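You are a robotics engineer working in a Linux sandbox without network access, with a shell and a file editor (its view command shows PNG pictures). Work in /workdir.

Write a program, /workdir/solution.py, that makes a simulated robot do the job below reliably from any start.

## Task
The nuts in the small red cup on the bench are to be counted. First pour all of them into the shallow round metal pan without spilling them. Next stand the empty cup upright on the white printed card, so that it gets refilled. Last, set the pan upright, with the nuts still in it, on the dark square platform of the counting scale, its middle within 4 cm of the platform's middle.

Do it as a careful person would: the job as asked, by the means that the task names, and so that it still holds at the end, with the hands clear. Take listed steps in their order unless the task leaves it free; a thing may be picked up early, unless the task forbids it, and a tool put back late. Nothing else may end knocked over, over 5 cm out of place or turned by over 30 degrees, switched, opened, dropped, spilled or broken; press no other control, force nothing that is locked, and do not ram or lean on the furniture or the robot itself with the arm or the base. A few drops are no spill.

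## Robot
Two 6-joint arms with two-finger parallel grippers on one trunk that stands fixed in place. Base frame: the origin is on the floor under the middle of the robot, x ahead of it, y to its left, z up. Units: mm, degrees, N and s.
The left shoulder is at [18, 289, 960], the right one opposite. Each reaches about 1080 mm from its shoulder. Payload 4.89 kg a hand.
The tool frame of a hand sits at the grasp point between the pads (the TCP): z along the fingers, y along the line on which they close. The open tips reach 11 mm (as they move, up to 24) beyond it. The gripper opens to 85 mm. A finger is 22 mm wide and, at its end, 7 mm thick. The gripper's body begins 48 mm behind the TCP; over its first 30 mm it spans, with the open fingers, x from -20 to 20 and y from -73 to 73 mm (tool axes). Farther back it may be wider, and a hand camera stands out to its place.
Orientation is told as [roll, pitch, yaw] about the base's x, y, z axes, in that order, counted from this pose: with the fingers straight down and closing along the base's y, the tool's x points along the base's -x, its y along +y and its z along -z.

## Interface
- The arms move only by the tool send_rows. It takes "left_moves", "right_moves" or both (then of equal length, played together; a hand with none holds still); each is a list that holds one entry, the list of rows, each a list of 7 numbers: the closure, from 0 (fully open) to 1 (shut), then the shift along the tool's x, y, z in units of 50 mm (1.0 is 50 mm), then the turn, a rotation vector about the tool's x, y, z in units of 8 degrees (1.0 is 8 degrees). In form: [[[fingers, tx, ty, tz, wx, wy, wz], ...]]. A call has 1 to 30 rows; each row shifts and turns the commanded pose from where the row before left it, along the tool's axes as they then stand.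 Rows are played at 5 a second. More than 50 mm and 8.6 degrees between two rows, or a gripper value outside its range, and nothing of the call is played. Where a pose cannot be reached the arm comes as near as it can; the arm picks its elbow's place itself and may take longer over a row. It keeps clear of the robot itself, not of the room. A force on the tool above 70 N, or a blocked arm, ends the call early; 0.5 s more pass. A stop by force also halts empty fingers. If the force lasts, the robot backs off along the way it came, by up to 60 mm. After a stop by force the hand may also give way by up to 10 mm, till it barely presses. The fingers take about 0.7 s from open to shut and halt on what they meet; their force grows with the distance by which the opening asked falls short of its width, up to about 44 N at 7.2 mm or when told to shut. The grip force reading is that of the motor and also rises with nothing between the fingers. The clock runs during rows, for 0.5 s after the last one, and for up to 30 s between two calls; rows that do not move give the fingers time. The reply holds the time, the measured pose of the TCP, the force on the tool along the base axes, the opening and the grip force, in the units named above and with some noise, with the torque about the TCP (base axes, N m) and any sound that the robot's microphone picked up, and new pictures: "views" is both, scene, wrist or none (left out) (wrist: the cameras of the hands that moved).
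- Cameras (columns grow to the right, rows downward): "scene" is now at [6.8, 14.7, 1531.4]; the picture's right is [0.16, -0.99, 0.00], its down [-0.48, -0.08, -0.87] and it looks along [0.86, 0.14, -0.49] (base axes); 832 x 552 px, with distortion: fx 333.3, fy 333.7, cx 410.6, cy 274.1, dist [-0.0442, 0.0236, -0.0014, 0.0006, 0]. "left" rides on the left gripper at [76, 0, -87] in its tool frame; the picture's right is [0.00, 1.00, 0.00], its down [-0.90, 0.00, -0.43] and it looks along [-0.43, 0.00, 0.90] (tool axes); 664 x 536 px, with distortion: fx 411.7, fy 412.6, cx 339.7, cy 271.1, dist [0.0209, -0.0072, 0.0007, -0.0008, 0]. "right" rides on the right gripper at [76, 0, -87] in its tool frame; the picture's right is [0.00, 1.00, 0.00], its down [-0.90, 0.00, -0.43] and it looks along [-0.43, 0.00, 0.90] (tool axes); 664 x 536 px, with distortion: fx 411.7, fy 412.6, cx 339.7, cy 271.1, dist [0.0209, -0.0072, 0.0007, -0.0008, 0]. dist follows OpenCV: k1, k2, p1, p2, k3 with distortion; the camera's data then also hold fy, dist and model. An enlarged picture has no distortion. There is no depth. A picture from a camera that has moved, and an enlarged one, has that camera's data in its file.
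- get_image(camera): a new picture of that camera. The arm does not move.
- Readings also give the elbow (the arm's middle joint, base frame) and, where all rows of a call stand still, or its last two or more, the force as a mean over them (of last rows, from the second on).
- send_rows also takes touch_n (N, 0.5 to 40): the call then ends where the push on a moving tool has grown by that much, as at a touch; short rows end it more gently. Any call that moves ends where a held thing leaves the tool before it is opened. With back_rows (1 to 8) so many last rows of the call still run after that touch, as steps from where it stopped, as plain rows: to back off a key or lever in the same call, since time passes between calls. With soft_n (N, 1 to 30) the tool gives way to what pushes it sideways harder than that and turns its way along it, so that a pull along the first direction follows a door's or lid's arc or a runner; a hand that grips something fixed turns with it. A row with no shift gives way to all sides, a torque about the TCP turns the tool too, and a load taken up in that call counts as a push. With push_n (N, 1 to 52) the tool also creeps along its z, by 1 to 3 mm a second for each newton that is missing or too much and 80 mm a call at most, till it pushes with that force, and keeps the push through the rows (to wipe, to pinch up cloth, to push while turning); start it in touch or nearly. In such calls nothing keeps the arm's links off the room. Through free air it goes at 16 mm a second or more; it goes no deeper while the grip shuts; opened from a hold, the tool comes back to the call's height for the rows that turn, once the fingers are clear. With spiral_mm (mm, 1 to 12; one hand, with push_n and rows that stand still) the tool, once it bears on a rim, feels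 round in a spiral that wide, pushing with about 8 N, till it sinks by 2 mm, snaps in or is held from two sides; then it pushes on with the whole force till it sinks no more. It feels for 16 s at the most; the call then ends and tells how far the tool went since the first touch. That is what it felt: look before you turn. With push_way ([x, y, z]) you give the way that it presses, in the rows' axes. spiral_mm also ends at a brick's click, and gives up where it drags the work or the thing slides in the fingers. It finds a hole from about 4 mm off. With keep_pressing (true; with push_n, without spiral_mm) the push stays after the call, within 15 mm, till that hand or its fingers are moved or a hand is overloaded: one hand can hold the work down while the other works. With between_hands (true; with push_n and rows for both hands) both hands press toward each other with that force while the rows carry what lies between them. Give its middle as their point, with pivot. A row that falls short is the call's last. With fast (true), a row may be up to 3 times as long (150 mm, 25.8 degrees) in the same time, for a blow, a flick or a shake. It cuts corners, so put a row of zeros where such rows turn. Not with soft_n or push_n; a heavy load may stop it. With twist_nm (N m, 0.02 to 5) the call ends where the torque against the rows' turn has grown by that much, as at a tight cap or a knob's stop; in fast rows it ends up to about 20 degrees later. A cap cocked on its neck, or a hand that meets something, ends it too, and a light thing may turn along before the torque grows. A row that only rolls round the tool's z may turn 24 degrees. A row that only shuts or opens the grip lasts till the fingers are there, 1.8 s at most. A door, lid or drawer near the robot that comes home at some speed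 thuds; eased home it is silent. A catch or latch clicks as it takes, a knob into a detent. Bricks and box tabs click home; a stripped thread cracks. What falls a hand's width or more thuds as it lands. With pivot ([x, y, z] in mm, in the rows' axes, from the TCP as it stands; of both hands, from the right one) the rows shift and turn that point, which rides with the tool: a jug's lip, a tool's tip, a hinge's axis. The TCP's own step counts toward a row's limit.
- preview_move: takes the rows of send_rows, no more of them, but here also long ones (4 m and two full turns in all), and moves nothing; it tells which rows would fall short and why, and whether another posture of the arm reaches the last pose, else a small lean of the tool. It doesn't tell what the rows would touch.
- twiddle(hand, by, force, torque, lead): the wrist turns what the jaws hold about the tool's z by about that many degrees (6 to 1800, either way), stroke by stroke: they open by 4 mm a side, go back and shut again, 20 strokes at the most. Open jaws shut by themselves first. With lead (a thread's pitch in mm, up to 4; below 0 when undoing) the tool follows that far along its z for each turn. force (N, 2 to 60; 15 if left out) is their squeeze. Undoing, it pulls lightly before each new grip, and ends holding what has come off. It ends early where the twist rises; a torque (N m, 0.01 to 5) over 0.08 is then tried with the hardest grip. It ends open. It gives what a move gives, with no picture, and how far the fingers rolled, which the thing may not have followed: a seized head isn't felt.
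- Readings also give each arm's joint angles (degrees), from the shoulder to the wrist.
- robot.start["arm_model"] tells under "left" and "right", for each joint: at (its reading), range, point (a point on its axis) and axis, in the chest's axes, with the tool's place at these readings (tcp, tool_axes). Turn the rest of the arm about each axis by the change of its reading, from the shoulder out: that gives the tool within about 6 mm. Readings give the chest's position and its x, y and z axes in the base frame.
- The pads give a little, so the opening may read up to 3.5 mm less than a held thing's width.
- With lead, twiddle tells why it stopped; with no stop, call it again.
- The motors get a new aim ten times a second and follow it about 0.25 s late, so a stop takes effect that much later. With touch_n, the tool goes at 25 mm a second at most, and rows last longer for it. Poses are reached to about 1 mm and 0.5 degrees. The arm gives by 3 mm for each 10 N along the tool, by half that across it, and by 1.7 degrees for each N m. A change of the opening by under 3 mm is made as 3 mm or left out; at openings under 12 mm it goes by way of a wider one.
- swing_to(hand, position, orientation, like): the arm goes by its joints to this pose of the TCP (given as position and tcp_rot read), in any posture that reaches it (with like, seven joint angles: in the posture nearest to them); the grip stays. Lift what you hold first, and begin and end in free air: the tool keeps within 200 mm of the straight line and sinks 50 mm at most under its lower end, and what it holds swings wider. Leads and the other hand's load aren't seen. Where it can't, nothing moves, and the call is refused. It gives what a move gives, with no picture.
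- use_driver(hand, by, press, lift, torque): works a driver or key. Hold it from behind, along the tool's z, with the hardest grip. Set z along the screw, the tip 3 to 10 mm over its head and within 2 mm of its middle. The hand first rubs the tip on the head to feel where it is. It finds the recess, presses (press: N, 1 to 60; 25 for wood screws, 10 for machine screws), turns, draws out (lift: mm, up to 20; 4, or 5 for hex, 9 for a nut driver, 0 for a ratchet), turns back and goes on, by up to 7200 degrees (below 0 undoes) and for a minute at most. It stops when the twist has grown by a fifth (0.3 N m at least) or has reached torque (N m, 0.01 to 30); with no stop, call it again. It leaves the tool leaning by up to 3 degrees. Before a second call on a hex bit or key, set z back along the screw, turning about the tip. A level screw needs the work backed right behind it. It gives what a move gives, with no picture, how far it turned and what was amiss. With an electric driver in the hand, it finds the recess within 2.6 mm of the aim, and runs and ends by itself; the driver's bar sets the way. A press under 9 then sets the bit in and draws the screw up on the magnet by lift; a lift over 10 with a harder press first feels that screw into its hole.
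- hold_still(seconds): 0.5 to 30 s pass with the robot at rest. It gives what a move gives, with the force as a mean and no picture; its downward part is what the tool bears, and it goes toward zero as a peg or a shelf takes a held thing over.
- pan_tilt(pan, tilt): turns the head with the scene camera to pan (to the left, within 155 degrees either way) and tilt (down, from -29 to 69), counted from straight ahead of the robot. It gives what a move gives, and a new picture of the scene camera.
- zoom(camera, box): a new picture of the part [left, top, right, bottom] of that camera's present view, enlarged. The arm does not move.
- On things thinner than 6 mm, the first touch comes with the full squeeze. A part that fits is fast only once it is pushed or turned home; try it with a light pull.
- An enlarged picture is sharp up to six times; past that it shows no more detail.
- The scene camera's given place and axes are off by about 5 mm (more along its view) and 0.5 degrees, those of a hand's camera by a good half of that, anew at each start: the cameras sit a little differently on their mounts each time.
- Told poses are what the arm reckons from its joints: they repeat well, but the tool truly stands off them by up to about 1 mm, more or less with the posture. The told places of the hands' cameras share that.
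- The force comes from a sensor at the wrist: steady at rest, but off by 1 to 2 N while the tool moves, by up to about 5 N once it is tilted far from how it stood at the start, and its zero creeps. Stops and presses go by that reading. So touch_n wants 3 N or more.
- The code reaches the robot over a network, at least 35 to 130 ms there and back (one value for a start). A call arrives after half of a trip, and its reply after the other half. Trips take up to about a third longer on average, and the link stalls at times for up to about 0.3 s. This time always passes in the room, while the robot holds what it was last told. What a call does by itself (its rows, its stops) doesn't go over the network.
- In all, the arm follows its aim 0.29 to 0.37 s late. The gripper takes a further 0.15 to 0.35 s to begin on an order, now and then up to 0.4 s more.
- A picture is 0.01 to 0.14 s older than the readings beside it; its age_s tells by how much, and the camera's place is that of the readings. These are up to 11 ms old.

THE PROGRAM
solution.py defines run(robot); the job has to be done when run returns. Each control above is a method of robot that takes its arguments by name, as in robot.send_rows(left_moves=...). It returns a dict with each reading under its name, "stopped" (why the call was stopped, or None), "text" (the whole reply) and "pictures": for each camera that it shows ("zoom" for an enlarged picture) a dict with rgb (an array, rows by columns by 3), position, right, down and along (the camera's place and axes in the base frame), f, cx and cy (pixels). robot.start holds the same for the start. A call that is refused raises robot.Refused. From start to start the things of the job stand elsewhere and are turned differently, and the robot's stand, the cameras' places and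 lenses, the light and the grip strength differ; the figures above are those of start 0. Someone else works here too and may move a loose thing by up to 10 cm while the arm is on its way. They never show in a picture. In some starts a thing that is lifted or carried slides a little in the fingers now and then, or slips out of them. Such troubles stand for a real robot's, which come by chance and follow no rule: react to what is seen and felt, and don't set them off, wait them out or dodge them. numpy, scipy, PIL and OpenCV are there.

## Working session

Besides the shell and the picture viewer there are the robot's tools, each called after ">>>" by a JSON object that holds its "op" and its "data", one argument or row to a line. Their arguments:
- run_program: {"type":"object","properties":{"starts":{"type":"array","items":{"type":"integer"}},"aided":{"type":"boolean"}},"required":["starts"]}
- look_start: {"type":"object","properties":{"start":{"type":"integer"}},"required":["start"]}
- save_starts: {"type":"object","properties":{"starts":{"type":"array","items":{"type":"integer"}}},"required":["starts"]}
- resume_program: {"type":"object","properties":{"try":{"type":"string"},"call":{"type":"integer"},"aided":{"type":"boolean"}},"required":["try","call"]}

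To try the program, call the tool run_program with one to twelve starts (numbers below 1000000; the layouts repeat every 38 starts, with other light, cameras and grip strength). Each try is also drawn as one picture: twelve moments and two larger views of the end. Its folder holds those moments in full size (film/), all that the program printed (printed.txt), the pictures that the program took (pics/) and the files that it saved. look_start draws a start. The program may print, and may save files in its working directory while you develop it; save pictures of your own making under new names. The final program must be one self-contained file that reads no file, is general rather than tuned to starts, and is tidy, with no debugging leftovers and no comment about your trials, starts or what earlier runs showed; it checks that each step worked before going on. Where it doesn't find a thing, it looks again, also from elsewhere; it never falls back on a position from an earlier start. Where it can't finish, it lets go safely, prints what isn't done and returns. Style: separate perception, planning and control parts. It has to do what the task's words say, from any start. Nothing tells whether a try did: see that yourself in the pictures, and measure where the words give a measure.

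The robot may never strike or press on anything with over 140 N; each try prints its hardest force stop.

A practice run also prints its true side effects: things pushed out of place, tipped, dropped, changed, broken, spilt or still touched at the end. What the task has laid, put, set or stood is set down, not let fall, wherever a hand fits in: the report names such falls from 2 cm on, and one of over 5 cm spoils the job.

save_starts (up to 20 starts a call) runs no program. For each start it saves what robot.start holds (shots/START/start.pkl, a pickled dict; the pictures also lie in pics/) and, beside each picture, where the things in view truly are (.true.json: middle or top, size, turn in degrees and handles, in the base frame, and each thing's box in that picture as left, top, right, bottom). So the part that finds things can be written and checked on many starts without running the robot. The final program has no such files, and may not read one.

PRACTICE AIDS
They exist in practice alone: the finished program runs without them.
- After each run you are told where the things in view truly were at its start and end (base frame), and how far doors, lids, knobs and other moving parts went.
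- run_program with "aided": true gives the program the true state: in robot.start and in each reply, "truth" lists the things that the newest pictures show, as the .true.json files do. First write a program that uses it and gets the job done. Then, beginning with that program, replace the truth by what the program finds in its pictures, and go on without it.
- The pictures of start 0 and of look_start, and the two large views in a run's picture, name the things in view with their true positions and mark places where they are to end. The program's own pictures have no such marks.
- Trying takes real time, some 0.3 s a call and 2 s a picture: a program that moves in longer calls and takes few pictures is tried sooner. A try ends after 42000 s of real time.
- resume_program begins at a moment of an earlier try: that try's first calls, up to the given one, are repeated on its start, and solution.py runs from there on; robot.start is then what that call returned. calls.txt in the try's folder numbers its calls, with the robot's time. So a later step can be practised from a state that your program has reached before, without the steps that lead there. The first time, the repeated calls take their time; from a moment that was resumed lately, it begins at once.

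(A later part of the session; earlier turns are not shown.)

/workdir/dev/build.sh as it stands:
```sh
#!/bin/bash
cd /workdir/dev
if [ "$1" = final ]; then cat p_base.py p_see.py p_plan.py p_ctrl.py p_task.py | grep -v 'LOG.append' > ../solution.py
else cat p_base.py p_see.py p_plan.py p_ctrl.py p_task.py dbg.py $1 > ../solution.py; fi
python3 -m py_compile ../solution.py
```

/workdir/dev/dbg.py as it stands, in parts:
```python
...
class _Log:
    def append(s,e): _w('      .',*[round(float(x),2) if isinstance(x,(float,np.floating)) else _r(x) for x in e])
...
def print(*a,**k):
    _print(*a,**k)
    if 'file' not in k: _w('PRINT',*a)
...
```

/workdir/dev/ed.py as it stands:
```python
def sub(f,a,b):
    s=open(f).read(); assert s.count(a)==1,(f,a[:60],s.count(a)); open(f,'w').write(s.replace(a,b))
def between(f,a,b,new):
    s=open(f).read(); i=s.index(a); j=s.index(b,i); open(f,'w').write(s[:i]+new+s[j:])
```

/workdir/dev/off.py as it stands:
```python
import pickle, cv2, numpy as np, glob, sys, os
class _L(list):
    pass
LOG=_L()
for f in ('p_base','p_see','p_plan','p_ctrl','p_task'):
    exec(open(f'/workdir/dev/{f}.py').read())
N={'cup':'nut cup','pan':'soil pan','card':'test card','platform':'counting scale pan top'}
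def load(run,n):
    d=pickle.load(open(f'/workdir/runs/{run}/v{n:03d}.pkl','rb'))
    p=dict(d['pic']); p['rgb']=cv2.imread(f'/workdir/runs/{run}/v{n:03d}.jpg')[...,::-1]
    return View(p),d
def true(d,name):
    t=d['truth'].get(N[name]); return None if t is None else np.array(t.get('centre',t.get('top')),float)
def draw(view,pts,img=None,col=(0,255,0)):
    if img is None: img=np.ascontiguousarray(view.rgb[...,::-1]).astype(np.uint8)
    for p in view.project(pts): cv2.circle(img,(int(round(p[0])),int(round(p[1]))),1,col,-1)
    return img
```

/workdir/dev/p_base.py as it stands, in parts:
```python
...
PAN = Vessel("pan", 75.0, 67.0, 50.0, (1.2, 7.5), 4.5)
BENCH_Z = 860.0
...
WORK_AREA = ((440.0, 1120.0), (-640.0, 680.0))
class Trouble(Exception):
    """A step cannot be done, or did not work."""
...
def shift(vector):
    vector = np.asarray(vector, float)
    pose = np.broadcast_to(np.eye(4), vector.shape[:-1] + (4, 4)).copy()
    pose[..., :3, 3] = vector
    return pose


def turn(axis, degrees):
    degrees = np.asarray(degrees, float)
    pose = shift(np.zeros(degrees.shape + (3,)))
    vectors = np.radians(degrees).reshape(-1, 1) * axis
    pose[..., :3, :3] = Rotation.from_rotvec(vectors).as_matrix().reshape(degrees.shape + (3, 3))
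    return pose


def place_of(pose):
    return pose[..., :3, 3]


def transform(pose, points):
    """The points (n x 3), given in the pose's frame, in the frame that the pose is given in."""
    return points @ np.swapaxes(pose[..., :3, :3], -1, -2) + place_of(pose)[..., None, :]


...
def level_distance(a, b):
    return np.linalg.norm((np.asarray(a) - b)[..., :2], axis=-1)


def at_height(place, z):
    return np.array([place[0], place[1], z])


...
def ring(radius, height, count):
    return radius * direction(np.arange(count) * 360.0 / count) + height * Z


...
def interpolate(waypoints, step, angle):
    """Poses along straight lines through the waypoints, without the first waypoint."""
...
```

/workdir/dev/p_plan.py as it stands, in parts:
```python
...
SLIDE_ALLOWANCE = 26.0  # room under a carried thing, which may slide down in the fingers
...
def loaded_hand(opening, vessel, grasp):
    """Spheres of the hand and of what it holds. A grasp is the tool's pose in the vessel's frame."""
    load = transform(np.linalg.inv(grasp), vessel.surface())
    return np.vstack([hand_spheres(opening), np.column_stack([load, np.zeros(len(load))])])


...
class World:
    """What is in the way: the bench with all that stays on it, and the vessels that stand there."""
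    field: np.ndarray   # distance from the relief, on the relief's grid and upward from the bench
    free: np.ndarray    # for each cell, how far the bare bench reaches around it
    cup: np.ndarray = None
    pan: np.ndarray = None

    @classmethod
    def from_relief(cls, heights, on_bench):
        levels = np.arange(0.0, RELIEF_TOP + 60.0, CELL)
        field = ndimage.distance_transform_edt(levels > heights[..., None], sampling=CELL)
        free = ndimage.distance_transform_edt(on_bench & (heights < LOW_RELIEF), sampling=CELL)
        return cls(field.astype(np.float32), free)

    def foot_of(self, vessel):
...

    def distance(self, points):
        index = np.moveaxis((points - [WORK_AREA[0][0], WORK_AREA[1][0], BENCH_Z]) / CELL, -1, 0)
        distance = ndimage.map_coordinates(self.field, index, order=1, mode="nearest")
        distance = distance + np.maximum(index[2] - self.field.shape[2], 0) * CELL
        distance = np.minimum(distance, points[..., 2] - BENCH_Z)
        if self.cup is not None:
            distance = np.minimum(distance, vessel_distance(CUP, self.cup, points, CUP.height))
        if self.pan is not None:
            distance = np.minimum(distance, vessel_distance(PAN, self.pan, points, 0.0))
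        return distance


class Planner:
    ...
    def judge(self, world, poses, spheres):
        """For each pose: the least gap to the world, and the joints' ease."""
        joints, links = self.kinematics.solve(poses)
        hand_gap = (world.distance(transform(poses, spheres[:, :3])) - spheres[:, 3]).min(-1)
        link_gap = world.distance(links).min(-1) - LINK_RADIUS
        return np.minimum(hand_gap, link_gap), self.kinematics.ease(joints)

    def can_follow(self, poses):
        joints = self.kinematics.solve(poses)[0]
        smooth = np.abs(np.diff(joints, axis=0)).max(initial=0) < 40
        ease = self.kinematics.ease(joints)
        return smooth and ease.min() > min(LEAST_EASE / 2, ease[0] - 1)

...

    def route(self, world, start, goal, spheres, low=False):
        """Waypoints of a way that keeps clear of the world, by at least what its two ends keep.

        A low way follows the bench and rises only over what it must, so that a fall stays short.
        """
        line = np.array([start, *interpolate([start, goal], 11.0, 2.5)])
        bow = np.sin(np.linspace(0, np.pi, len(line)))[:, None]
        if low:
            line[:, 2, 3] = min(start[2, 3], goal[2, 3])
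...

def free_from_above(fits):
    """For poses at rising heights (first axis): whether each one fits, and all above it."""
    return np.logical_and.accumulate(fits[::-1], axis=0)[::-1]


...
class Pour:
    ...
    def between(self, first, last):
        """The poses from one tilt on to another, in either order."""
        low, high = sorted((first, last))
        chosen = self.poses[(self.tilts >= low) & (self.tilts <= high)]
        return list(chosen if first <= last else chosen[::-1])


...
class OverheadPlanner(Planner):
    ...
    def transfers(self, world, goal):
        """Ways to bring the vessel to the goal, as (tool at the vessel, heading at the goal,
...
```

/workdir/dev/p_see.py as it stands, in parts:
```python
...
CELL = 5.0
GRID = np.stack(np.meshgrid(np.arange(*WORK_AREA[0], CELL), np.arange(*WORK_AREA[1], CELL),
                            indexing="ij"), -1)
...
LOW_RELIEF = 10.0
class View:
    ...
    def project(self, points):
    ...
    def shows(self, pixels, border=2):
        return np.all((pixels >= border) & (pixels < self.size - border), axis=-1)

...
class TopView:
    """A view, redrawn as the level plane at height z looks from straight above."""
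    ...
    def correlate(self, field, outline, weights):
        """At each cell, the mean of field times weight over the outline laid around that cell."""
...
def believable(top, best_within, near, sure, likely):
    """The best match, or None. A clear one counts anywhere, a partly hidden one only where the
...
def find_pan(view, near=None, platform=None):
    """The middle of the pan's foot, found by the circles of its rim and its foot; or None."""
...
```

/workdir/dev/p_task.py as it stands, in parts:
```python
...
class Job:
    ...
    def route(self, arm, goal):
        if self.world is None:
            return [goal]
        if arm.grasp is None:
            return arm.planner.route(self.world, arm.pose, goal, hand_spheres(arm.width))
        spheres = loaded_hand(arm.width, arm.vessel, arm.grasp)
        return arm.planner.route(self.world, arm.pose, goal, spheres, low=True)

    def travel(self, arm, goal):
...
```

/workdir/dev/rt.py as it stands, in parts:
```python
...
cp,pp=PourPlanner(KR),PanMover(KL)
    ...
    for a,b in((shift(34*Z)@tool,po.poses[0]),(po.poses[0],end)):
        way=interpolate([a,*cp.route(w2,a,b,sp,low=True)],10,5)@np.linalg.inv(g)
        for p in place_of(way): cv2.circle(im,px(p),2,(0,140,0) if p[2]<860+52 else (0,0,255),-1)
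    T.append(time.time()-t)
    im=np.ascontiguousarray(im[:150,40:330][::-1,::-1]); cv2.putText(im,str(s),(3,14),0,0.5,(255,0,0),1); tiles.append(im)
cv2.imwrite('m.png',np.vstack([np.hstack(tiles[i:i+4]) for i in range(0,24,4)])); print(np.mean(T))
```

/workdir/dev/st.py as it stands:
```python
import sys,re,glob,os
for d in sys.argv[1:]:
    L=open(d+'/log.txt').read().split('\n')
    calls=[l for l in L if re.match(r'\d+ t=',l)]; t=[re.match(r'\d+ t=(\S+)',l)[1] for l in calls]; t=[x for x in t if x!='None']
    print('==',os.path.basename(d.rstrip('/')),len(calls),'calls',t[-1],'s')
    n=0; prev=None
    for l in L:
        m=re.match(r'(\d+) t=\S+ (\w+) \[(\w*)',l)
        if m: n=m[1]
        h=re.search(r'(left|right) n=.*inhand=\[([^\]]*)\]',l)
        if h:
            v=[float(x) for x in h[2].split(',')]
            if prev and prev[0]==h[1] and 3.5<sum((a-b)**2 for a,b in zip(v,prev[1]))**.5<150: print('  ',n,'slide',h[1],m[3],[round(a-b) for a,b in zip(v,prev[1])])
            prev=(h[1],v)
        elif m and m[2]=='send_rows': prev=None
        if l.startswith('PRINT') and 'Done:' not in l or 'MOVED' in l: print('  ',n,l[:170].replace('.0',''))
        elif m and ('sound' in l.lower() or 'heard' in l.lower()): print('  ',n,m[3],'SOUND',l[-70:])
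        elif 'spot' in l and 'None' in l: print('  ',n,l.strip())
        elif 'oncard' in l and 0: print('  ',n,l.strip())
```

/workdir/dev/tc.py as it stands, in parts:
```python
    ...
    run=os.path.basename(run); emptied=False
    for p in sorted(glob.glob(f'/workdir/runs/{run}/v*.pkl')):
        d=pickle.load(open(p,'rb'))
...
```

View /workdir/dev/m.png

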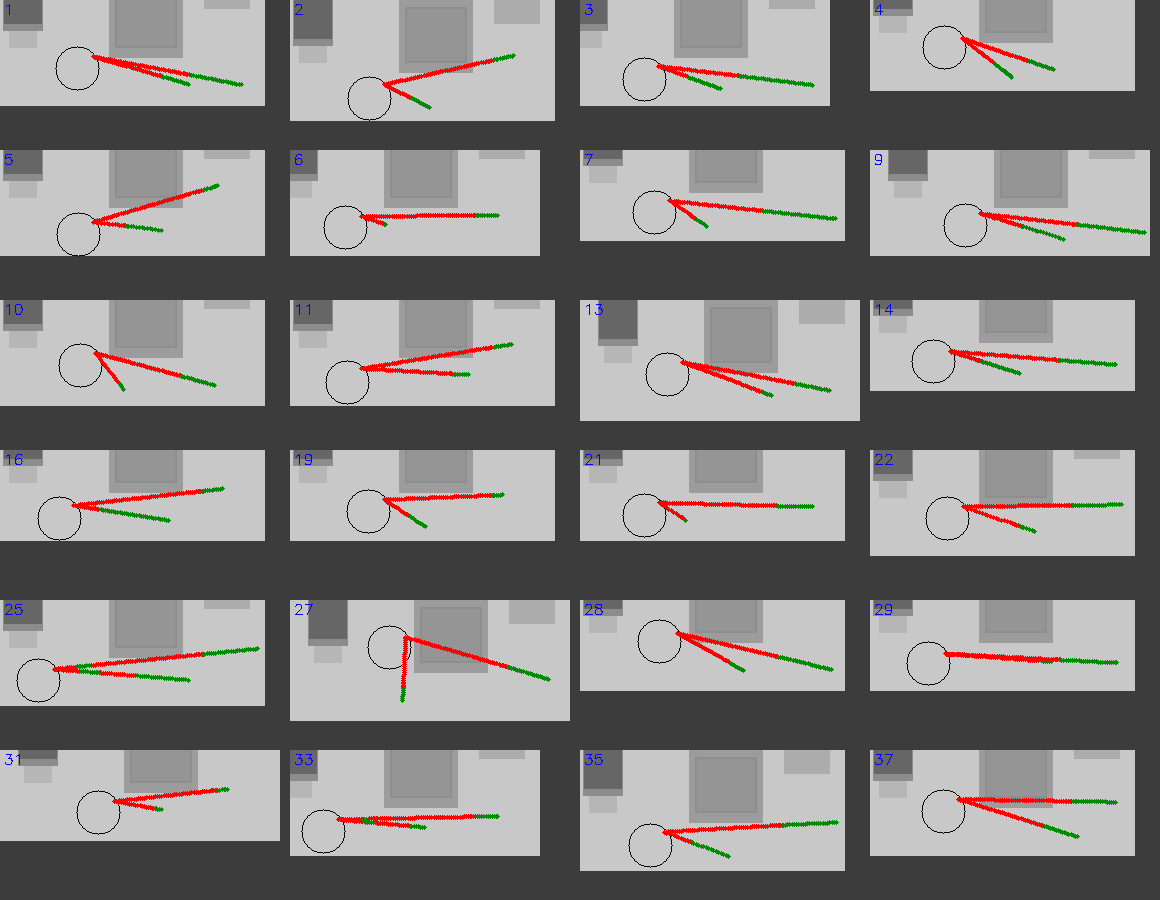

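```bash
cd /workdir/dev; cat > e6.py <<'E'
from ed import *
f='p_plan.py'
between(f,"    def route(self, world","def free_from_above",'''    def route(self, world, start, goal, spheres, load=None):
        """Waypoints of a way that keeps clear of the world, by at least what its two ends keep.

        The way may rise over things, and may swerve into a lane nearer to the robot. With a load
        (its middle, in the tool's frame) it stays over the bench and as low as it can.
        """
        line = np.array([start, *interpolate([start, goal], 11.0, 2.5)])
        ends = np.array([start, goal])
        if load is not None:
            line[:, 2, 3] = ends[:, 2, 3].min()
        end_gaps = self.judge(world, ends, spheres)[0]
        most_swerve = 1.5 * level_distance(place_of(line)[:, None], place_of(ends)).min(1)
        rises, steps = np.arange(0.0, 260.0, 5.0), np.arange(len(line))
        options = []
        for lane in line[:, 0, 3].max() - np.arange(0.0, 201.0, 20.0):
            swerve = np.clip(line[:, 0, 3] - lane, 0, most_swerve)
            poses = shift(rises[:, None] * Z)[:, None] @ shift(-swerve[:, None] * X) @ line
            if load is not None and swerve.any():
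                inland = world.inland(transform(poses[0], load[None])[:, 0])
                if inland.min() < min(45.0, inland[0], inland[-1]):
                    break
            from_ends = np.linalg.norm(place_of(poses)[..., None, :] - place_of(ends), axis=-1)
            wanted = (end_gaps - 3 + np.maximum(from_ends - 60, 0) / 4).min(-1)
            gaps = self.judge(world, poses, spheres)[0]
            fits = free_from_above(gaps >= np.minimum(wanted, SLIDE_ALLOWANCE))
            level = (fits.argmax(0) - 4 * np.abs(steps[:, None] - steps)).max(1)
            way = poses[level, steps]
            if fits[-1].all() and self.can_follow(way):
                if load is None and not swerve.any() and not level.any():
                    return [goal]
                lengths = level_distance(place_of(way[1:]), place_of(way[:-1]))
                cost = lengths @ (1 + rises[level[1:]] / (50.0 if load is None else 10.0))
                options.append((cost, [*way[:-1:2], way[-1], goal]))
        if not options:
            raise Trouble("there is no free way for the hand")
        return min(options, key=lambda option: option[0])[1]


''')
between(f,"    field: np.ndarray","    cup: np.ndarray = None",'''    field: np.ndarray   # distance from the relief, on the relief's grid and upward from the bench
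    edge: np.ndarray    # for each cell, how far the bench reaches around it
    free: np.ndarray    # the same for the bare bench
''')
sub(f,'''        free = ndimage.distance_transform_edt(on_bench & (heights < LOW_RELIEF), sampling=CELL)
        return cls(field.astype(np.float32), free)
''','''        edge, free = (ndimage.distance_transform_edt(cells, sampling=CELL)
                      for cells in (on_bench, on_bench & (heights < LOW_RELIEF)))
        return cls(field.astype(np.float32), edge, free)

    @staticmethod
    def index(points):
        return np.moveaxis((points - at_height(GRID[0, 0], BENCH_Z)) / CELL, -1, 0)
''')
sub(f,'''    def distance(self, points):
        index = np.moveaxis((points - [WORK_AREA[0][0], WORK_AREA[1][0], BENCH_Z]) / CELL, -1, 0)
''','''    def inland(self, points):
        """How far inside the bench's edge the points lie."""
        return ndimage.map_coordinates(self.edge, self.index(points)[:2], order=1, mode="nearest")

    def distance(self, points):
        index = self.index(points)
''')
sub('p_task.py','''        return arm.planner.route(self.world, arm.pose, goal, spheres, low=True)''','''        return arm.planner.route(self.world, arm.pose, goal, spheres,
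                                 load=place_of(np.linalg.inv(arm.grasp)))''')
sub('rt.py','low=True','load=place_of(np.linalg.inv(g))')
sub('rt.py','''    T.append(time.time()-t)
''','''    T.append(time.time()-t)
    w3=replace(w,cup=foot(L['card'])); pick,hd,pg=pp.transfers(w3,L['scale'])[0]
    a,b=shift(34*Z)@pick,shift(L['scale']+34*Z)@turn(Z,hd)@pg
    way=interpolate([a,*pp.route(replace(w3,pan=None),a,b,loaded_hand(3,PAN,pg),load=place_of(np.linalg.inv(pg)))],10,5)@np.linalg.inv(pg)
    for p in place_of(way): cv2.circle(im,px(p),2,(140,140,0) if p[2]<860+52 else (255,0,255),-1)
''')
E
python3 e6.py; ./build.sh; python3 rt.py
```

```text
0.4839859406153361
```

View /workdir/dev/m.png

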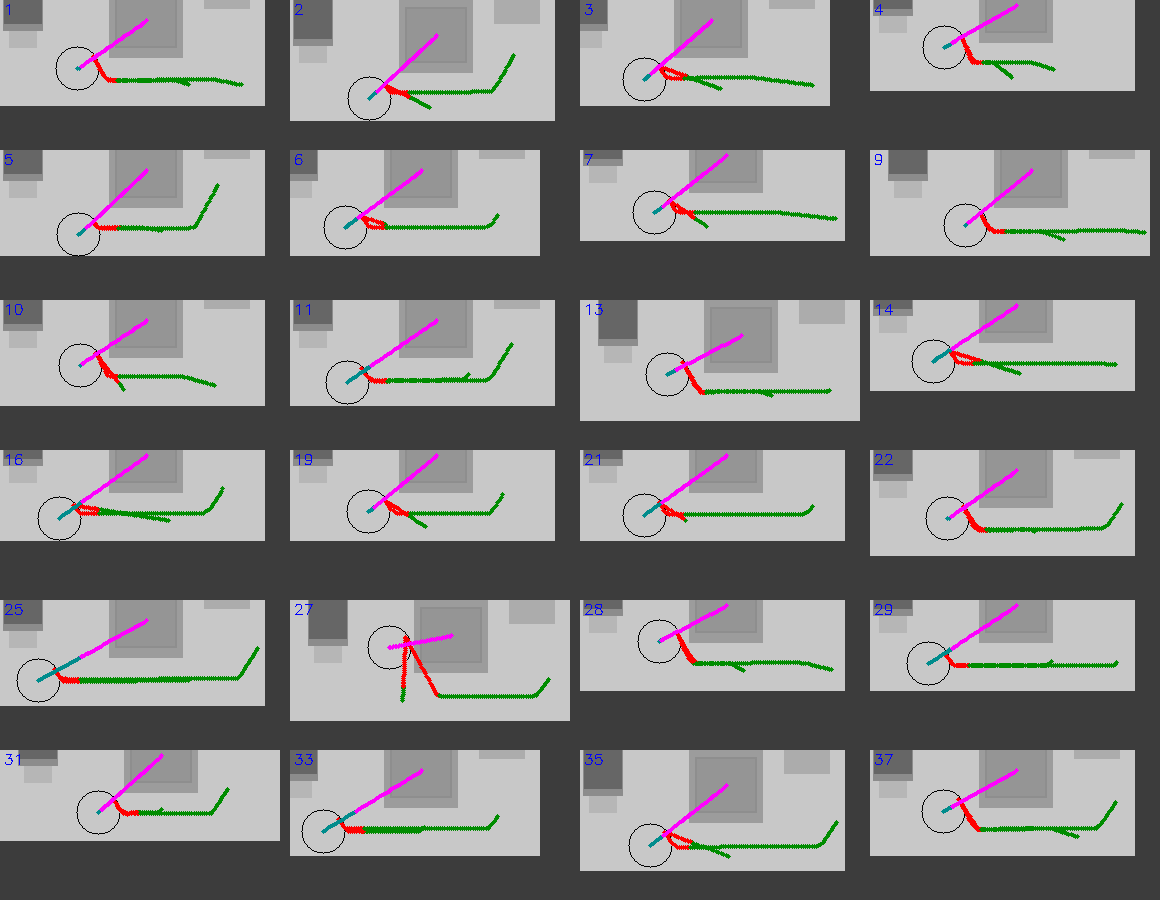

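>>> {"op": "run_program", "data": {
  "starts": [78,81,89,93,98,101,103,112],
  "aided": true
}}

```text
start 78: the program ran to its end; ended at 162 s after 104 calls; force stops 0; side effects: none; picture: runs/015_start78/film.png
truly, at the start (base frame, mm): nut cup middle [583.0, -5.0, 898.0], turned -104.0 degrees; soil pan middle [613.0, 194.0, 885.0], turned -105.0 degrees; test card middle [754.0, -286.0, 861.0], turned -17.0 degrees; counting scale pan top top [820.0, -30.0, 932.0], turned -90.0 degrees; counting scale switch middle [693.0, -125.0, 896.0], turned to -0.0 degrees (shut 0.0, open 24.0); counting scale tare key middle [694.0, -80.0, 900.0], slid to -0.0 (shut 0.0, open 3.0)
truly, at the end (base frame, mm): nut cup middle [754.0, -285.0, 900.0], turned -112.0 degrees; soil pan middle [817.0, -27.0, 957.0], turned -104.0 degrees; test card middle [754.0, -286.0, 861.0], turned -17.0 degrees; counting scale pan top top [820.0, -30.0, 931.0], turned -90.0 degrees; counting scale switch middle [693.0, -125.0, 896.0], turned to -0.0 degrees (shut 0.0, open 24.0)
truly, parts that move: counting scale switch turns from 0 (shut) to 24 (open) degrees: -0 at the start, -0 to -0 on the way, -0 at the end; counting scale tare key slides from 0 (shut) to 3 (open) mm: -0 at the start, -0 to -0 on the way, -0 at the end; counting scale pan slides from -1 (shut) to 7 (open) mm: 0 at the start, 0 to 0.5 on the way, 0.5 at the end; label printer print key slides from 0 (shut) to 3 (open) mm: -0 at the start, -0 to -0 on the way, -0 at the end; label printer lid turns from 0 (shut) to 100 (open) degrees: -0 at the start, -0 to -0 on the way, -0 at the end; reflow oven start key slides from 0 (shut) to 3 (open) mm: -0 at the start, -0 to -0 on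 the way, -0 at the end
Done: the nuts are in the pan, the cup is on the card, the pan is on the scale.

start 81: the program ran to its end; ended at 152 s after 90 calls; force stops 0; side effects: none; picture: runs/015_start81/film.png
truly, at the start (base frame, mm): nut cup middle [672.0, -77.0, 898.0], turned -33.0 degrees; soil pan middle [657.0, 197.0, 885.0], turned -3.0 degrees; test card middle [820.0, -265.0, 861.0], turned -171.0 degrees; counting scale pan top top [870.0, -30.0, 932.0], turned -90.0 degrees; label printer print key middle [839.0, 337.0, 910.0], slid to -0.0 (shut 0.0, open 3.0)
truly, at the end (base frame, mm): nut cup middle [825.0, -263.0, 900.0], turned -41.0 degrees; soil pan middle [871.0, -17.0, 957.0], turned -4.0 degrees; test card middle [820.0, -265.0, 861.0], turned -171.0 degrees; counting scale pan top top [870.0, -30.0, 931.0], turned -90.0 degrees; counting scale switch middle [743.0, -125.0, 896.0], turned to -0.0 degrees (shut 0.0, open 24.0)
truly, parts that move: label printer print key slides from 0 (shut) to 3 (open) mm: -0 at the start, -0 to -0 on the way, -0 at the end; counting scale switch turns from 0 (shut) to 24 (open) degrees: -0 at the start, -0 to -0 on the way, -0 at the end; counting scale tare key slides from 0 (shut) to 3 (open) mm: -0 at the start, -0 to -0 on the way, -0 at the end; counting scale pan slides from -1 (shut) to 7 (open) mm: 0 at the start, 0 to 0.5 on the way, 0.5 at the end; label printer lid turns from 0 (shut) to 100 (open) degrees: -0 at the start, -0 to -0 on the way, -0 at the end
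Done: the nuts are in the pan, the cup is on the card, the pan is on the scale.

start 89: the program ran to its end; ended at 149 s after 91 calls; force stops 0; side effects: none; picture: runs/015_start89/film.png
truly, at the start (base frame, mm): nut cup middle [621.0, -179.0, 898.0], turned -102.0 degrees; soil pan middle [692.0, 168.0, 885.0], turned 5.0 degrees; test card middle [638.0, -372.0, 861.0], turned -89.0 degrees; counting scale pan top top [820.0, -80.0, 932.0], turned -90.0 degrees; counting scale switch middle [693.0, -175.0, 896.0], turned to -0.0 degrees (shut 0.0, open 24.0); counting scale tare key middle [694.0, -130.0, 900.0], slid to -0.0 (shut 0.0, open 3.0)
truly, at the end (base frame, mm): nut cup middle [640.0, -372.0, 900.0], turned -122.0 degrees; soil pan middle [815.0, -73.0, 957.0], turned 2.0 degrees; test card middle [638.0, -372.0, 861.0], turned -89.0 degrees; counting scale pan top top [820.0, -80.0, 931.0], turned -90.0 degrees; counting scale switch middle [693.0, -175.0, 896.0], turned to -0.0 degrees (shut 0.0, open 24.0); counting scale tare key middle [694.0, -130.0, 900.0], slid to -0.0 (shut 0.0, open 3.0); pasted circuit board middle [640.0, 490.0, 868.0], turned -85.0 degrees; parts tray middle [910.0, -350.0, 880.0], turned -88.0 degrees
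truly, parts that move: counting scale switch turns from 0 (shut) to 24 (open) degrees: -0 at the start, -0 to -0 on the way, -0 at the end; counting scale tare key slides from 0 (shut) to 3 (open) mm: -0 at the start, -0 to -0 on the way, -0 at the end; counting scale pan slides from -1 (shut) to 7 (open) mm: 0 at the start, 0 to 0.5 on the way, 0.5 at the end; label printer print key slides from 0 (shut) to 3 (open) mm: -0 at the start, -0 to -0 on the way, -0 at the end; label printer lid turns from 0 (shut) to 100 (open) degrees: -0 at the start, -0 to -0 on the way, -0 at the end; reflow oven start key slides from 0 (shut) to 3 (open) mm: -0 at the start, -0 to -0 on the way, -0 at the end
Done: the nuts are in the pan, the cup is on the card, the pan is on the scale.

start 93: the program ran to its end; ended at 183 s after 115 calls; force stops 0; side effects: none; picture: runs/015_start93/film.png
truly, at the start (base frame, mm): nut cup middle [741.0, -123.0, 898.0], turned -78.0 degrees; soil pan middle [719.0, 348.0, 885.0], turned -6.0 degrees; test card middle [757.0, -360.0, 861.0], turned -151.0 degrees; counting scale pan top top [920.0, -30.0, 932.0], turned -90.0 degrees; counting scale switch middle [793.0, -125.0, 896.0], turned to -0.0 degrees (shut 0.0, open 24.0); counting scale tare key middle [794.0, -80.0, 900.0], slid to -0.0 (shut 0.0, open 3.0)
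truly, at the end (base frame, mm): nut cup middle [763.0, -357.0, 900.0], turned -79.0 degrees; soil pan middle [911.0, -22.0, 957.0], turned -7.0 degrees; test card middle [757.0, -360.0, 861.0], turned -151.0 degrees; counting scale pan top top [920.0, -30.0, 931.0], turned -90.0 degrees
truly, parts that move: counting scale switch turns from 0 (shut) to 24 (open) degrees: -0 at the start, -0 to -0 on the way, -0 at the end; counting scale tare key slides from 0 (shut) to 3 (open) mm: -0 at the start, -0 to -0 on the way, -0 at the end; counting scale pan slides from -1 (shut) to 7 (open) mm: 0 at the start, 0 to 0.5 on the way, 0.5 at the end; reflow oven start key slides from 0 (shut) to 3 (open) mm: -0 at the start, -0 to -0 on the way, -0 at the end; reflow oven profile dial turns from 0 (shut) to 90 (open) degrees: 0 at the start, 0 to 0 on the way, 0 at the end; label printer print key slides from 0 (shut) to 3 (open) mm: -0 at the start, -0 to -0 on the way, -0 at the end; label printer lid turns from 0 (shut) to 100 (open) degrees: -0 at the start, -0 to -0 on the way, -0 at the end; reflow oven drawer slides from 0 (shut) to 190 (open) mm: 0 at the start, 0 to 0 on the way, 0 at the end
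Done: the nuts are in the pan, the cup is on the card, the pan is on the scale.

start 98: the program ran to its end; ended at 158 s after 91 calls; force stops 0; side effects: none; picture: runs/015_start98/film.png
truly, at the start (base frame, mm): nut cup middle [668.0, -90.0, 898.0], turned 79.0 degrees; soil pan middle [710.0, 200.0, 885.0], turned 0.0 degrees; test card middle [757.0, -378.0, 861.0], turned -173.0 degrees; counting scale pan top top [870.0, -30.0, 932.0], turned -90.0 degrees; counting scale switch middle [743.0, -125.0, 896.0], turned to -0.0 degrees (shut 0.0, open 24.0); counting scale tare key middle [744.0, -80.0, 900.0], slid to -0.0 (shut 0.0, open 3.0)
truly, at the end (base frame, mm): nut cup middle [756.0, -378.0, 900.0], turned 73.0 degrees; soil pan middle [867.0, -29.0, 957.0], turned -2.0 degrees; test card middle [757.0, -378.0, 861.0], turned -173.0 degrees; counting scale pan top top [870.0, -30.0, 931.0], turned -90.0 degrees; counting scale switch middle [743.0, -125.0, 896.0], turned to -0.0 degrees (shut 0.0, open 24.0)
truly, parts that move: counting scale switch turns from 0 (shut) to 24 (open) degrees: -0 at the start, -0 to -0 on the way, -0 at the end; counting scale tare key slides from 0 (shut) to 3 (open) mm: -0 at the start, -0 to -0 on the way, -0 at the end; counting scale pan slides from -1 (shut) to 7 (open) mm: 0 at the start, 0 to 0.5 on the way, 0.5 at the end; label printer print key slides from 0 (shut) to 3 (open) mm: -0 at the start, -0 to -0 on the way, -0 at the end; label printer lid turns from 0 (shut) to 100 (open) degrees: -0 at the start, -0 to -0 on the way, -0 at the end; reflow oven start key slides from 0 (shut) to 3 (open) mm: -0 at the start, -0 to -0 on the way, -0 at the end
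Done: the nuts are in the pan, the cup is on the card, the pan is on the scale.

start 101: the program ran to its end; ended at 156 s after 93 calls; force stops 0; side effects: none; picture: runs/015_start101/film.png
truly, at the start (base frame, mm): nut cup middle [673.0, -167.0, 898.0], turned -66.0 degrees; soil pan middle [671.0, 332.0, 885.0], turned -88.0 degrees; test card middle [777.0, -398.0, 861.0], turned 170.0 degrees; counting scale pan top top [870.0, -30.0, 932.0], turned -90.0 degrees; counting scale switch middle [743.0, -125.0, 896.0], turned to -0.0 degrees (shut 0.0, open 24.0); counting scale tare key middle [744.0, -80.0, 900.0], slid to -0.0 (shut 0.0, open 3.0)
truly, at the end (base frame, mm): nut cup middle [778.0, -396.0, 900.0], turned -67.0 degrees; soil pan middle [864.0, -24.0, 957.0], turned -91.0 degrees; test card middle [777.0, -398.0, 861.0], turned 170.0 degrees; counting scale pan top top [870.0, -30.0, 931.0], turned -90.0 degrees; counting scale switch middle [743.0, -125.0, 896.0], turned to -0.0 degrees (shut 0.0, open 24.0)
truly, parts that move: counting scale switch turns from 0 (shut) to 24 (open) degrees: -0 at the start, -0 to -0 on the way, -0 at the end; counting scale tare key slides from 0 (shut) to 3 (open) mm: -0 at the start, -0 to -0 on the way, -0 at the end; counting scale pan slides from -1 (shut) to 7 (open) mm: 0 at the start, 0 to 0.5 on the way, 0.5 at the end; reflow oven start key slides from 0 (shut) to 3 (open) mm: -0 at the start, -0 to -0 on the way, -0 at the end; reflow oven profile dial turns from 0 (shut) to 90 (open) degrees: 0 at the start, 0 to 0 on the way, 0 at the end; label printer print key slides from 0 (shut) to 3 (open) mm: -0 at the start, -0 to -0 on the way, -0 at the end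; label printer lid turns from 0 (shut) to 100 (open) degrees: -0 at the start, -0 to -0 on the way, -0 at the end
Done: the nuts are in the pan, the cup is on the card, the pan is on the scale.

start 103: the program ran to its end; ended at 147 s after 89 calls; force stops 0; side effects: none; picture: runs/015_start103/film.png
truly, at the start (base frame, mm): nut cup middle [604.0, 84.0, 898.0], turned -6.0 degrees; soil pan middle [781.0, 129.0, 885.0], turned 178.0 degrees; test card middle [675.0, -403.0, 861.0], turned 57.0 degrees; counting scale pan top top [820.0, -80.0, 932.0], turned -90.0 degrees
truly, at the end (base frame, mm): nut cup middle [676.0, -403.0, 900.0], turned -50.0 degrees; soil pan middle [814.0, -74.0, 957.0], turned 177.0 degrees; test card middle [675.0, -403.0, 861.0], turned 57.0 degrees; counting scale pan top top [820.0, -80.0, 931.0], turned -90.0 degrees; counting scale switch middle [693.0, -175.0, 896.0], turned to -0.0 degrees (shut 0.0, open 24.0); counting scale tare key middle [694.0, -130.0, 900.0], slid to -0.0 (shut 0.0, open 3.0); pasted circuit board middle [640.0, 490.0, 868.0], turned -85.0 degrees; parts tray middle [910.0, -350.0, 880.0], turned -88.0 degrees
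truly, parts that move: counting scale switch turns from 0 (shut) to 24 (open) degrees: -0 at the start, -0 to -0 on the way, -0 at the end; counting scale tare key slides from 0 (shut) to 3 (open) mm: -0 at the start, -0 to -0 on the way, -0 at the end; counting scale pan slides from -1 (shut) to 7 (open) mm: 0 at the start, 0 to 0.5 on the way, 0.5 at the end; label printer print key slides from 0 (shut) to 3 (open) mm: -0 at the start, -0 to -0 on the way, -0 at the end; label printer lid turns from 0 (shut) to 100 (open) degrees: -0 at the start, -0 to -0 on the way, -0 at the end; reflow oven start key slides from 0 (shut) to 3 (open) mm: -0 at the start, -0 to -0 on the way, -0 at the end
Done: the nuts are in the pan, the cup is on the card, the pan is on the scale.

start 112: the program ran to its end; ended at 191 s after 110 calls; force stops 0; side effects: none; picture: runs/015_start112/film.png
truly, at the start (base frame, mm): nut cup middle [644.0, -48.0, 898.0], turned -113.0 degrees; soil pan middle [879.0, 250.0, 885.0], turned 9.0 degrees; test card middle [782.0, -263.0, 861.0], turned -133.0 degrees; counting scale pan top top [870.0, 20.0, 932.0], turned -90.0 degrees; label printer print key middle [839.0, 387.0, 910.0], slid to -0.0 (shut 0.0, open 3.0); counting scale tare key middle [744.0, -30.0, 900.0], slid to -0.0 (shut 0.0, open 3.0)
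truly, at the end (base frame, mm): nut cup middle [784.0, -267.0, 900.0], turned -113.0 degrees; soil pan middle [863.0, 14.0, 957.0], turned 4.0 degrees; test card middle [782.0, -263.0, 861.0], turned -133.0 degrees; counting scale pan top top [870.0, 20.0, 931.0], turned -90.0 degrees
truly, parts that move: label printer print key slides from 0 (shut) to 3 (open) mm: -0 at the start, -0 to -0 on the way, -0 at the end; counting scale tare key slides from 0 (shut) to 3 (open) mm: -0 at the start, -0 to -0 on the way, -0 at the end; counting scale switch turns from 0 (shut) to 24 (open) degrees: -0 at the start, -0 to -0 on the way, -0 at the end; counting scale pan slides from -1 (shut) to 7 (open) mm: 0 at the start, 0 to 0.5 on the way, 0.5 at the end; label printer lid turns from 0 (shut) to 100 (open) degrees: -0 at the start, -0 to -0 on the way, -0 at the end; reflow oven start key slides from 0 (shut) to 3 (open) mm: -0 at the start, -0 to -0 on the way, -0 at the end; reflow oven profile dial turns from 0 (shut) to 90 (open) degrees: 0 at the start, 0 to 0 on the way, 0 at the end
Done: the nuts are in the pan, the cup is on the card, the pan is on the scale.
```

```bash
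cd /workdir; python3 dev/st.py runs/015_* | cut -c1-140; awk '/^(17) t=/{p=1} /^40 t=/{p=0} p' runs/015_start78/log.txt | sed 's/ < pour_nuts//; s/send_rows //; s/t=None get_image//' | grep -v 'floor\|held ' | cut -c1-130 | head -50
```

```text
== 015_start101 93 calls 156.4 s
== 015_start103 89 calls 147.0 s
   77 slide left travel [0, 0, 4]
== 015_start112 110 calls 191.1 s
== 015_start78 104 calls 162.0 s
== 015_start81 90 calls 151.5 s
   23 slide right lift [-13, 0, 2]
   54 slide right travel [4, 0, -5]
== 015_start89 91 calls 149.2 s
   54 slide right travel [3, 0, -3]
   57 spot card None
== 015_start93 115 calls 182.8 s
== 015_start98 91 calls 157.5 s
17 t=27.4 [approach < take_cup] right n=9 p=[542.5, -24.0, 918.9] w=85.2 F=[-2.6, -0.9, 0.0] 
18  [approach < take_cup] right
      . cup 0.89 0.89
   spot cup [583.8, -8.9, 860.0] err [0.8, -3.9]
19 t=29.9 [take_cup] right n=5 p=[579.3, -11.0, 899.8] w=85.2 F=[-3.1, -1.3, 0.0] 
20  [take_cup] right
21 t=32.2 [take_cup] right n=1 p=[579.1, -11.1, 900.1] w=65.6 F=[-1.5, -0.6, 0.6]  inhand=[1.0, 0.0, 7.0] tilt=0
22  [see_in_hand < lift < take_cup] right
   inhand [-5.0, 3.4, 39.9] tilt 1.1 err [0.0, -3.6, -0.2] true tilt 0
23 t=33.9 [lift < take_cup] right n=4 p=[579.3, -10.9, 934.0] w=65.6 F=[-2.3, -0.9, -1.8]  inhand=[-0.0, -1.0, 7.0] tilt=0
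24  [see_in_hand < check_grasp < lift < take_cup] right
   inhand [-5.6, 3.5, 40.2] tilt 2.1 err [0.9, -4.3, 0.5] true tilt 0
25  [watch < locate] left
      . 0.6 0.79
   spot pan [611.0, 196.0, 860.0] err [-2.0, 2.0]
26 t=36.6 [carry] right n=6 p=[608.4, 54.3, 934.4] w=65.6 F=[-2.6, -0.8, -2.4]  inhand=[0.0, -1.0, 6.0] tilt=1
27  [see_in_hand < check_grasp < carry] right
   inhand [-4.4, 3.5, 39.3] tilt 1.3 err [1.0, -4.2, 0.5] true tilt 1
28 t=39.5 [travel < carry] right n=10 p=[651.3, 144.5, 979.3] w=65.6 F=[-1.9, -1.2, -2.6]  inhand=[1.0, -1.0, 7.0] tilt=1
29  [pan_is_still_at] left
      . 0.6 0.67
30  [see_in_hand < check_grasp] right
   inhand [-4.8, 3.8, 40.0] tilt 1.2 err [4.0, -2.6, -0.1] true tilt 1
31 t=43.7 [tip_cup] right n=16 p=[661.1, 133.8, 991.8] w=65.6 F=[-1.8, -0.4, -2.5]  inhand=[0.0, -0.0, 7.0] tilt=41
32  [see_in_hand < tip_cup] right
   inhand [-4.6, 3.6, 40.5] tilt 40.8 err [2.9, -1.9, 2.6] true tilt 41
33  [pan_is_still_at < tip_cup] left
      . 0.6 0.79
34 t=47.1 [tip_cup] right n=12 p=[657.0, 136.2, 970.8] w=65.6 F=[-1.4, -0.9, -1.8]  inhand=[1.0, -1.0, 7.0] tilt=71
35  [see_in_hand < tip_cup] right
   inhand [-4.4, 4.0, 40.2] tilt 71.3 err [2.3, -1.0, 4.6] true tilt 71
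36  [pan_is_still_at < tip_cup] left
      . 0.6 0.69
37 t=50.9 [tip_cup] right n=14 p=[651.0, 144.1, 964.9] w=65.6 F=[-1.4, -1.5, -2.3]  inhand=[1.0, -0.0, 7.0] tilt=91
38  [see_in_hand < tip_cup] right
   inhand [-4.2, 4.0, 40.5] tilt 91.1 err [1.3, -0.3, 4.8] true tilt 91
39  [pan_is_still_at < tip_cup] left
      . 0.6 0.63
```

```bash
cd /workdir; awk '/^(40) t=/{p=1} /^70 t=/{p=0} p' runs/015_start78/log.txt | sed 's/ < pour_nuts//; s/send_rows //; s/t=None get_image//' | grep -E 'nuts|tip_cup\] right n|0\.6 ' | cut -c1-130 | head -30; grep -A1 'pan_is_still_at' runs/01[345]_*/log.txt | grep '\. 0.6' | awk '{print $NF}' | sort -n | head -12 | tr '\n' ' '
```

```text
40 t=55.8 [tip_cup] right n=19 p=[650.9, 144.2, 980.5] w=65.6 F=[-2.2, -0.2, -2.7]  inhand=[1.0, -0.0, 7.0] tilt=2
      . 0.6 0.68
      . 0.6 0.65
45 t=62.3 [tip_cup] right n=16 p=[671.9, 141.1, 991.1] w=65.6 F=[-1.6, -0.5, -3.0]  inhand=[1.0, 0.0, 7.0] tilt=40
      . 0.6 0.78
48 t=65.7 [tip_cup] right n=12 p=[668.8, 143.7, 970.1] w=65.6 F=[-1.7, -1.3, -2.7]  inhand=[2.0, -0.0, 7.0] tilt=70
      . 0.6 0.68
51 t=69.5 [tip_cup] right n=14 p=[660.7, 149.7, 963.7] w=65.6 F=[-2.3, -0.6, -2.1]  inhand=[1.0, 0.0, 7.0] tilt=90
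      . 0.6 0.63
54 t=71.9 [tip_cup] right n=7 p=[655.4, 153.4, 964.8] w=65.6 F=[-2.3, -1.1, -2.1]  inhand=[1.0, 0.0, 7.0] tilt=100
57 t=75.2 [tip_cup] right n=7 p=[649.9, 157.4, 968.8] w=65.6 F=[-2.7, -1.6, -1.8]  inhand=[0.0, -0.0, 7.0] tilt=110
60 t=78.6 [tip_cup] right n=7 p=[643.7, 162.9, 976.9] w=65.6 F=[-3.2, -1.5, -0.6]  inhand=[1.0, 0.0, 7.0] tilt=120
63 t=83.3 [tip_cup] right n=14 p=[629.4, 172.2, 1008.0] w=65.6 F=[-3.5, -1.6, -0.2]  inhand=[0.0, 0.0, 7.0] tilt=140
      . nuts 0
65 t=90.0 [tip_cup] right n=29 p=[660.6, 149.5, 980.1] w=65.6 F=[-2.6, -0.1, -1.7]  inhand=[1.0, 0.0, 8.0] tilt=0
      . nuts 0
67  [pour_nuts] left
0.58 0.59 0.62 0.62 0.62 0.63 0.63 0.63 0.63 0.63 0.64 0.65 
```

```bash
cd /workdir/dev; cat > tp.py <<'E'
exec(open('/workdir/dev/off.py').read())
ims=[]
for n in (25,39,41):
    v,d=load('015_start78',n); t=true(d,'pan'); f=find_pan(v,d['seen']['pan']); print(n,d['where'],(f-t)[:2].round(1))
    im=draw(v,f+ring(75,50,60)); draw(v,f+ring(67,1,40),im,(0,255,255)); c=v.project(f+25*Z).astype(int)
    ims.append(cv2.resize(im[c[1]-110:c[1]+110,c[0]-110:c[0]+110],(440,440)))
cv2.imwrite('m.png',np.hstack(ims))
E
python3 tp.py
```

```text
25 watch < locate < pour_nuts [-2.  2.]
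39 pan_is_still_at < tip_cup < pour_nuts [-3.2 20.5]
41 watch < locate < pour_nuts [-0.3 -0.9]
```

View /workdir/dev/m.png

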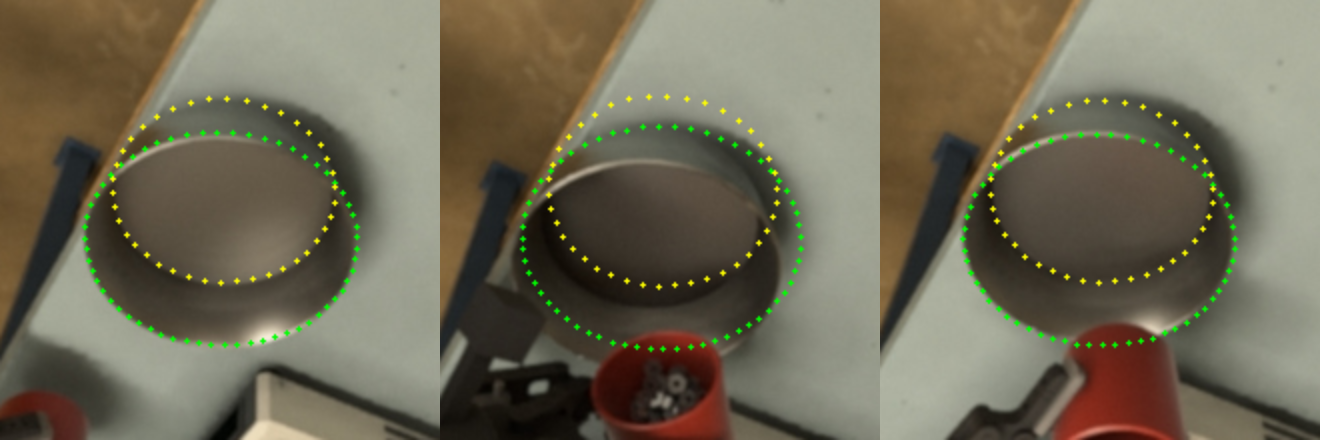

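```bash
cd /workdir/dev; cat > tp2.py <<'E'
exec(open('/workdir/dev/off.py').read())
def cs(top,radius,faint):
    edges = top.edges(top.rgb.mean(-1), faint=faint)**2
    normals = ring(1.0, 0.0, 180); weights = (normals[:, 0] + 1j * normals[:, 1])**2
    return np.max([top.correlate(edges, normals * (radius + c), weights) for c in (-2.0, -0.5, 1.0)], axis=0)
def score(view,near,faint):
    tops=[TopView(view, BENCH_Z + h, 1.5, near, 200.0) for h in (PAN.height,1.0)]
    rim,foot=cs(tops[0],PAN.rim_radius,faint),cs(tops[1],PAN.foot_radius,faint)
    return tops[1],0.6*rim+0.4*ndimage.maximum_filter(foot,3)
R={0.015:[],0.03:[]}
for run in sorted(glob.glob('/workdir/runs/01[3-5]_*')):
    run=os.path.basename(run)
    for p in sorted(glob.glob(f'/workdir/runs/{run}/v*.pkl')):
        d=pickle.load(open(p,'rb'))
        if not d['where'].startswith('pan_is_still'): continue
        v,d=load(run,int(p[-7:-4])); ref=d['seen']['pan']
        for f in R:
            top,s=score(v,ref,f); dist=level_distance(top.points,ref); far=s[(dist>15)&(dist<105)]
            R[f].append((s[dist<4].max(),far.max(),np.percentile(far,99),np.percentile(far,99.9)))
for f in R:
    a=np.array(R[f]); print(f,len(a),'local min/5%/med',np.percentile(a[:,0],[0,5,50]).round(2),'far max: med/95/max',np.percentile(a[:,1],[50,95,100]).round(2),'far99',a[:,2].max().round(2),'far99.9',a[:,3].max().round(2),'ratio far/local',np.percentile(a[:,1]/a[:,0],[50,90,98,100]).round(2))
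E
time python3 tp2.py
```

```text
0.015 128 local min/5%/med [0.58 0.62 0.73] far max: med/95/max [0.58 0.63 0.67] far99 0.49 far99.9 0.62 ratio far/local [0.82 0.93 0.97 1.06]
0.03 128 local min/5%/med [0.5  0.56 0.65] far max: med/95/max [0.45 0.51 0.55] far99 0.39 far99.9 0.5 ratio far/local [0.71 0.82 0.9  1.  ]
real	0m16.302s
user	0m16.038s
sys	0m0.420s
```

```bash
cd /workdir/dev; cat > e7.py <<'E'
from ed import *
between('p_see.py',"def believable","def floor_under_pan",'''def believable(top, best_within, near, sure, likely):
    """The match to believe, or None. best_within gives a match and its score for a mask of cells.

    A clear match counts anywhere, a partly hidden one only where the thing is expected; and that
    place is given up only for a match that is plainly better.
    """
    match, best = best_within(np.ones_like(top.seen))
    LOG.append((sure, best))
    if near is not None:
        expected, score = best_within(level_distance(top.points, near) < 15.0)
        LOG.append(('local', score))
        if score >= max(likely, (0.9 if best >= sure else 0.75) * best):
            return expected
    return match if best >= sure else None


''')
E
python3 e7.py; cat > tb.py <<'E'
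exec(open('/workdir/dev/off.py').read())
import time
E={}
for run in sorted(glob.glob('/workdir/runs/01[45]_*')):
    run=os.path.basename(run)
    for p in sorted(glob.glob(f'/workdir/runs/{run}/v*.pkl')):
        d=pickle.load(open(p,'rb')); w=d['where']
        if not (w.startswith('pan_is_still') or w.startswith('approach < take_from') or w.startswith('watch < locate')) or 'pan' not in d['seen']: continue
        v,d=load(run,int(p[-7:-4])); t=true(d,'pan'); ref=d['seen']['pan']
        if not v.shows(v.project(t),40): continue
        f=find_pan(v,ref,shift(true(d,'platform'))@turn(Z,90))
        e=999 if f is None else level_distance(f,t); E.setdefault(w[:14],[]).append(e)
        if e>11: print(run,p[-8:-4],w[:60],round(e,1),'ref off',level_distance(ref,t).round(1),[tuple(np.round(x,2) if not isinstance(x,str) else x for x in l) for l in LOG[-2:]])
for k in E: print(k,len(E[k]),np.percentile(E[k],[50,90]).round(1))
E
python3 tb.py | sed 's/np.float64//g'
```

```text
014_start50 v017 approach < take_from_above < transfer < bring_within_reach < 999 ref off 5.6 [((0.6), (0.38)), ('local', (0.32))]
014_start55 v017 approach < take_from_above < transfer < bring_within_reach < 999 ref off 62.6 [((0.6), (0.54)), ('local', (0.22))]
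014_start59 v037 pan_is_still_at < tip_cup < pour_nuts 12.3 ref off 3.4 [((0.6), (0.62)), ('local', (0.62))]
watch < locate 90 [3.8 9. ]
approach < tak 29 [3.7 7.3]
pan_is_still_a 88 [3.  8.2]
```

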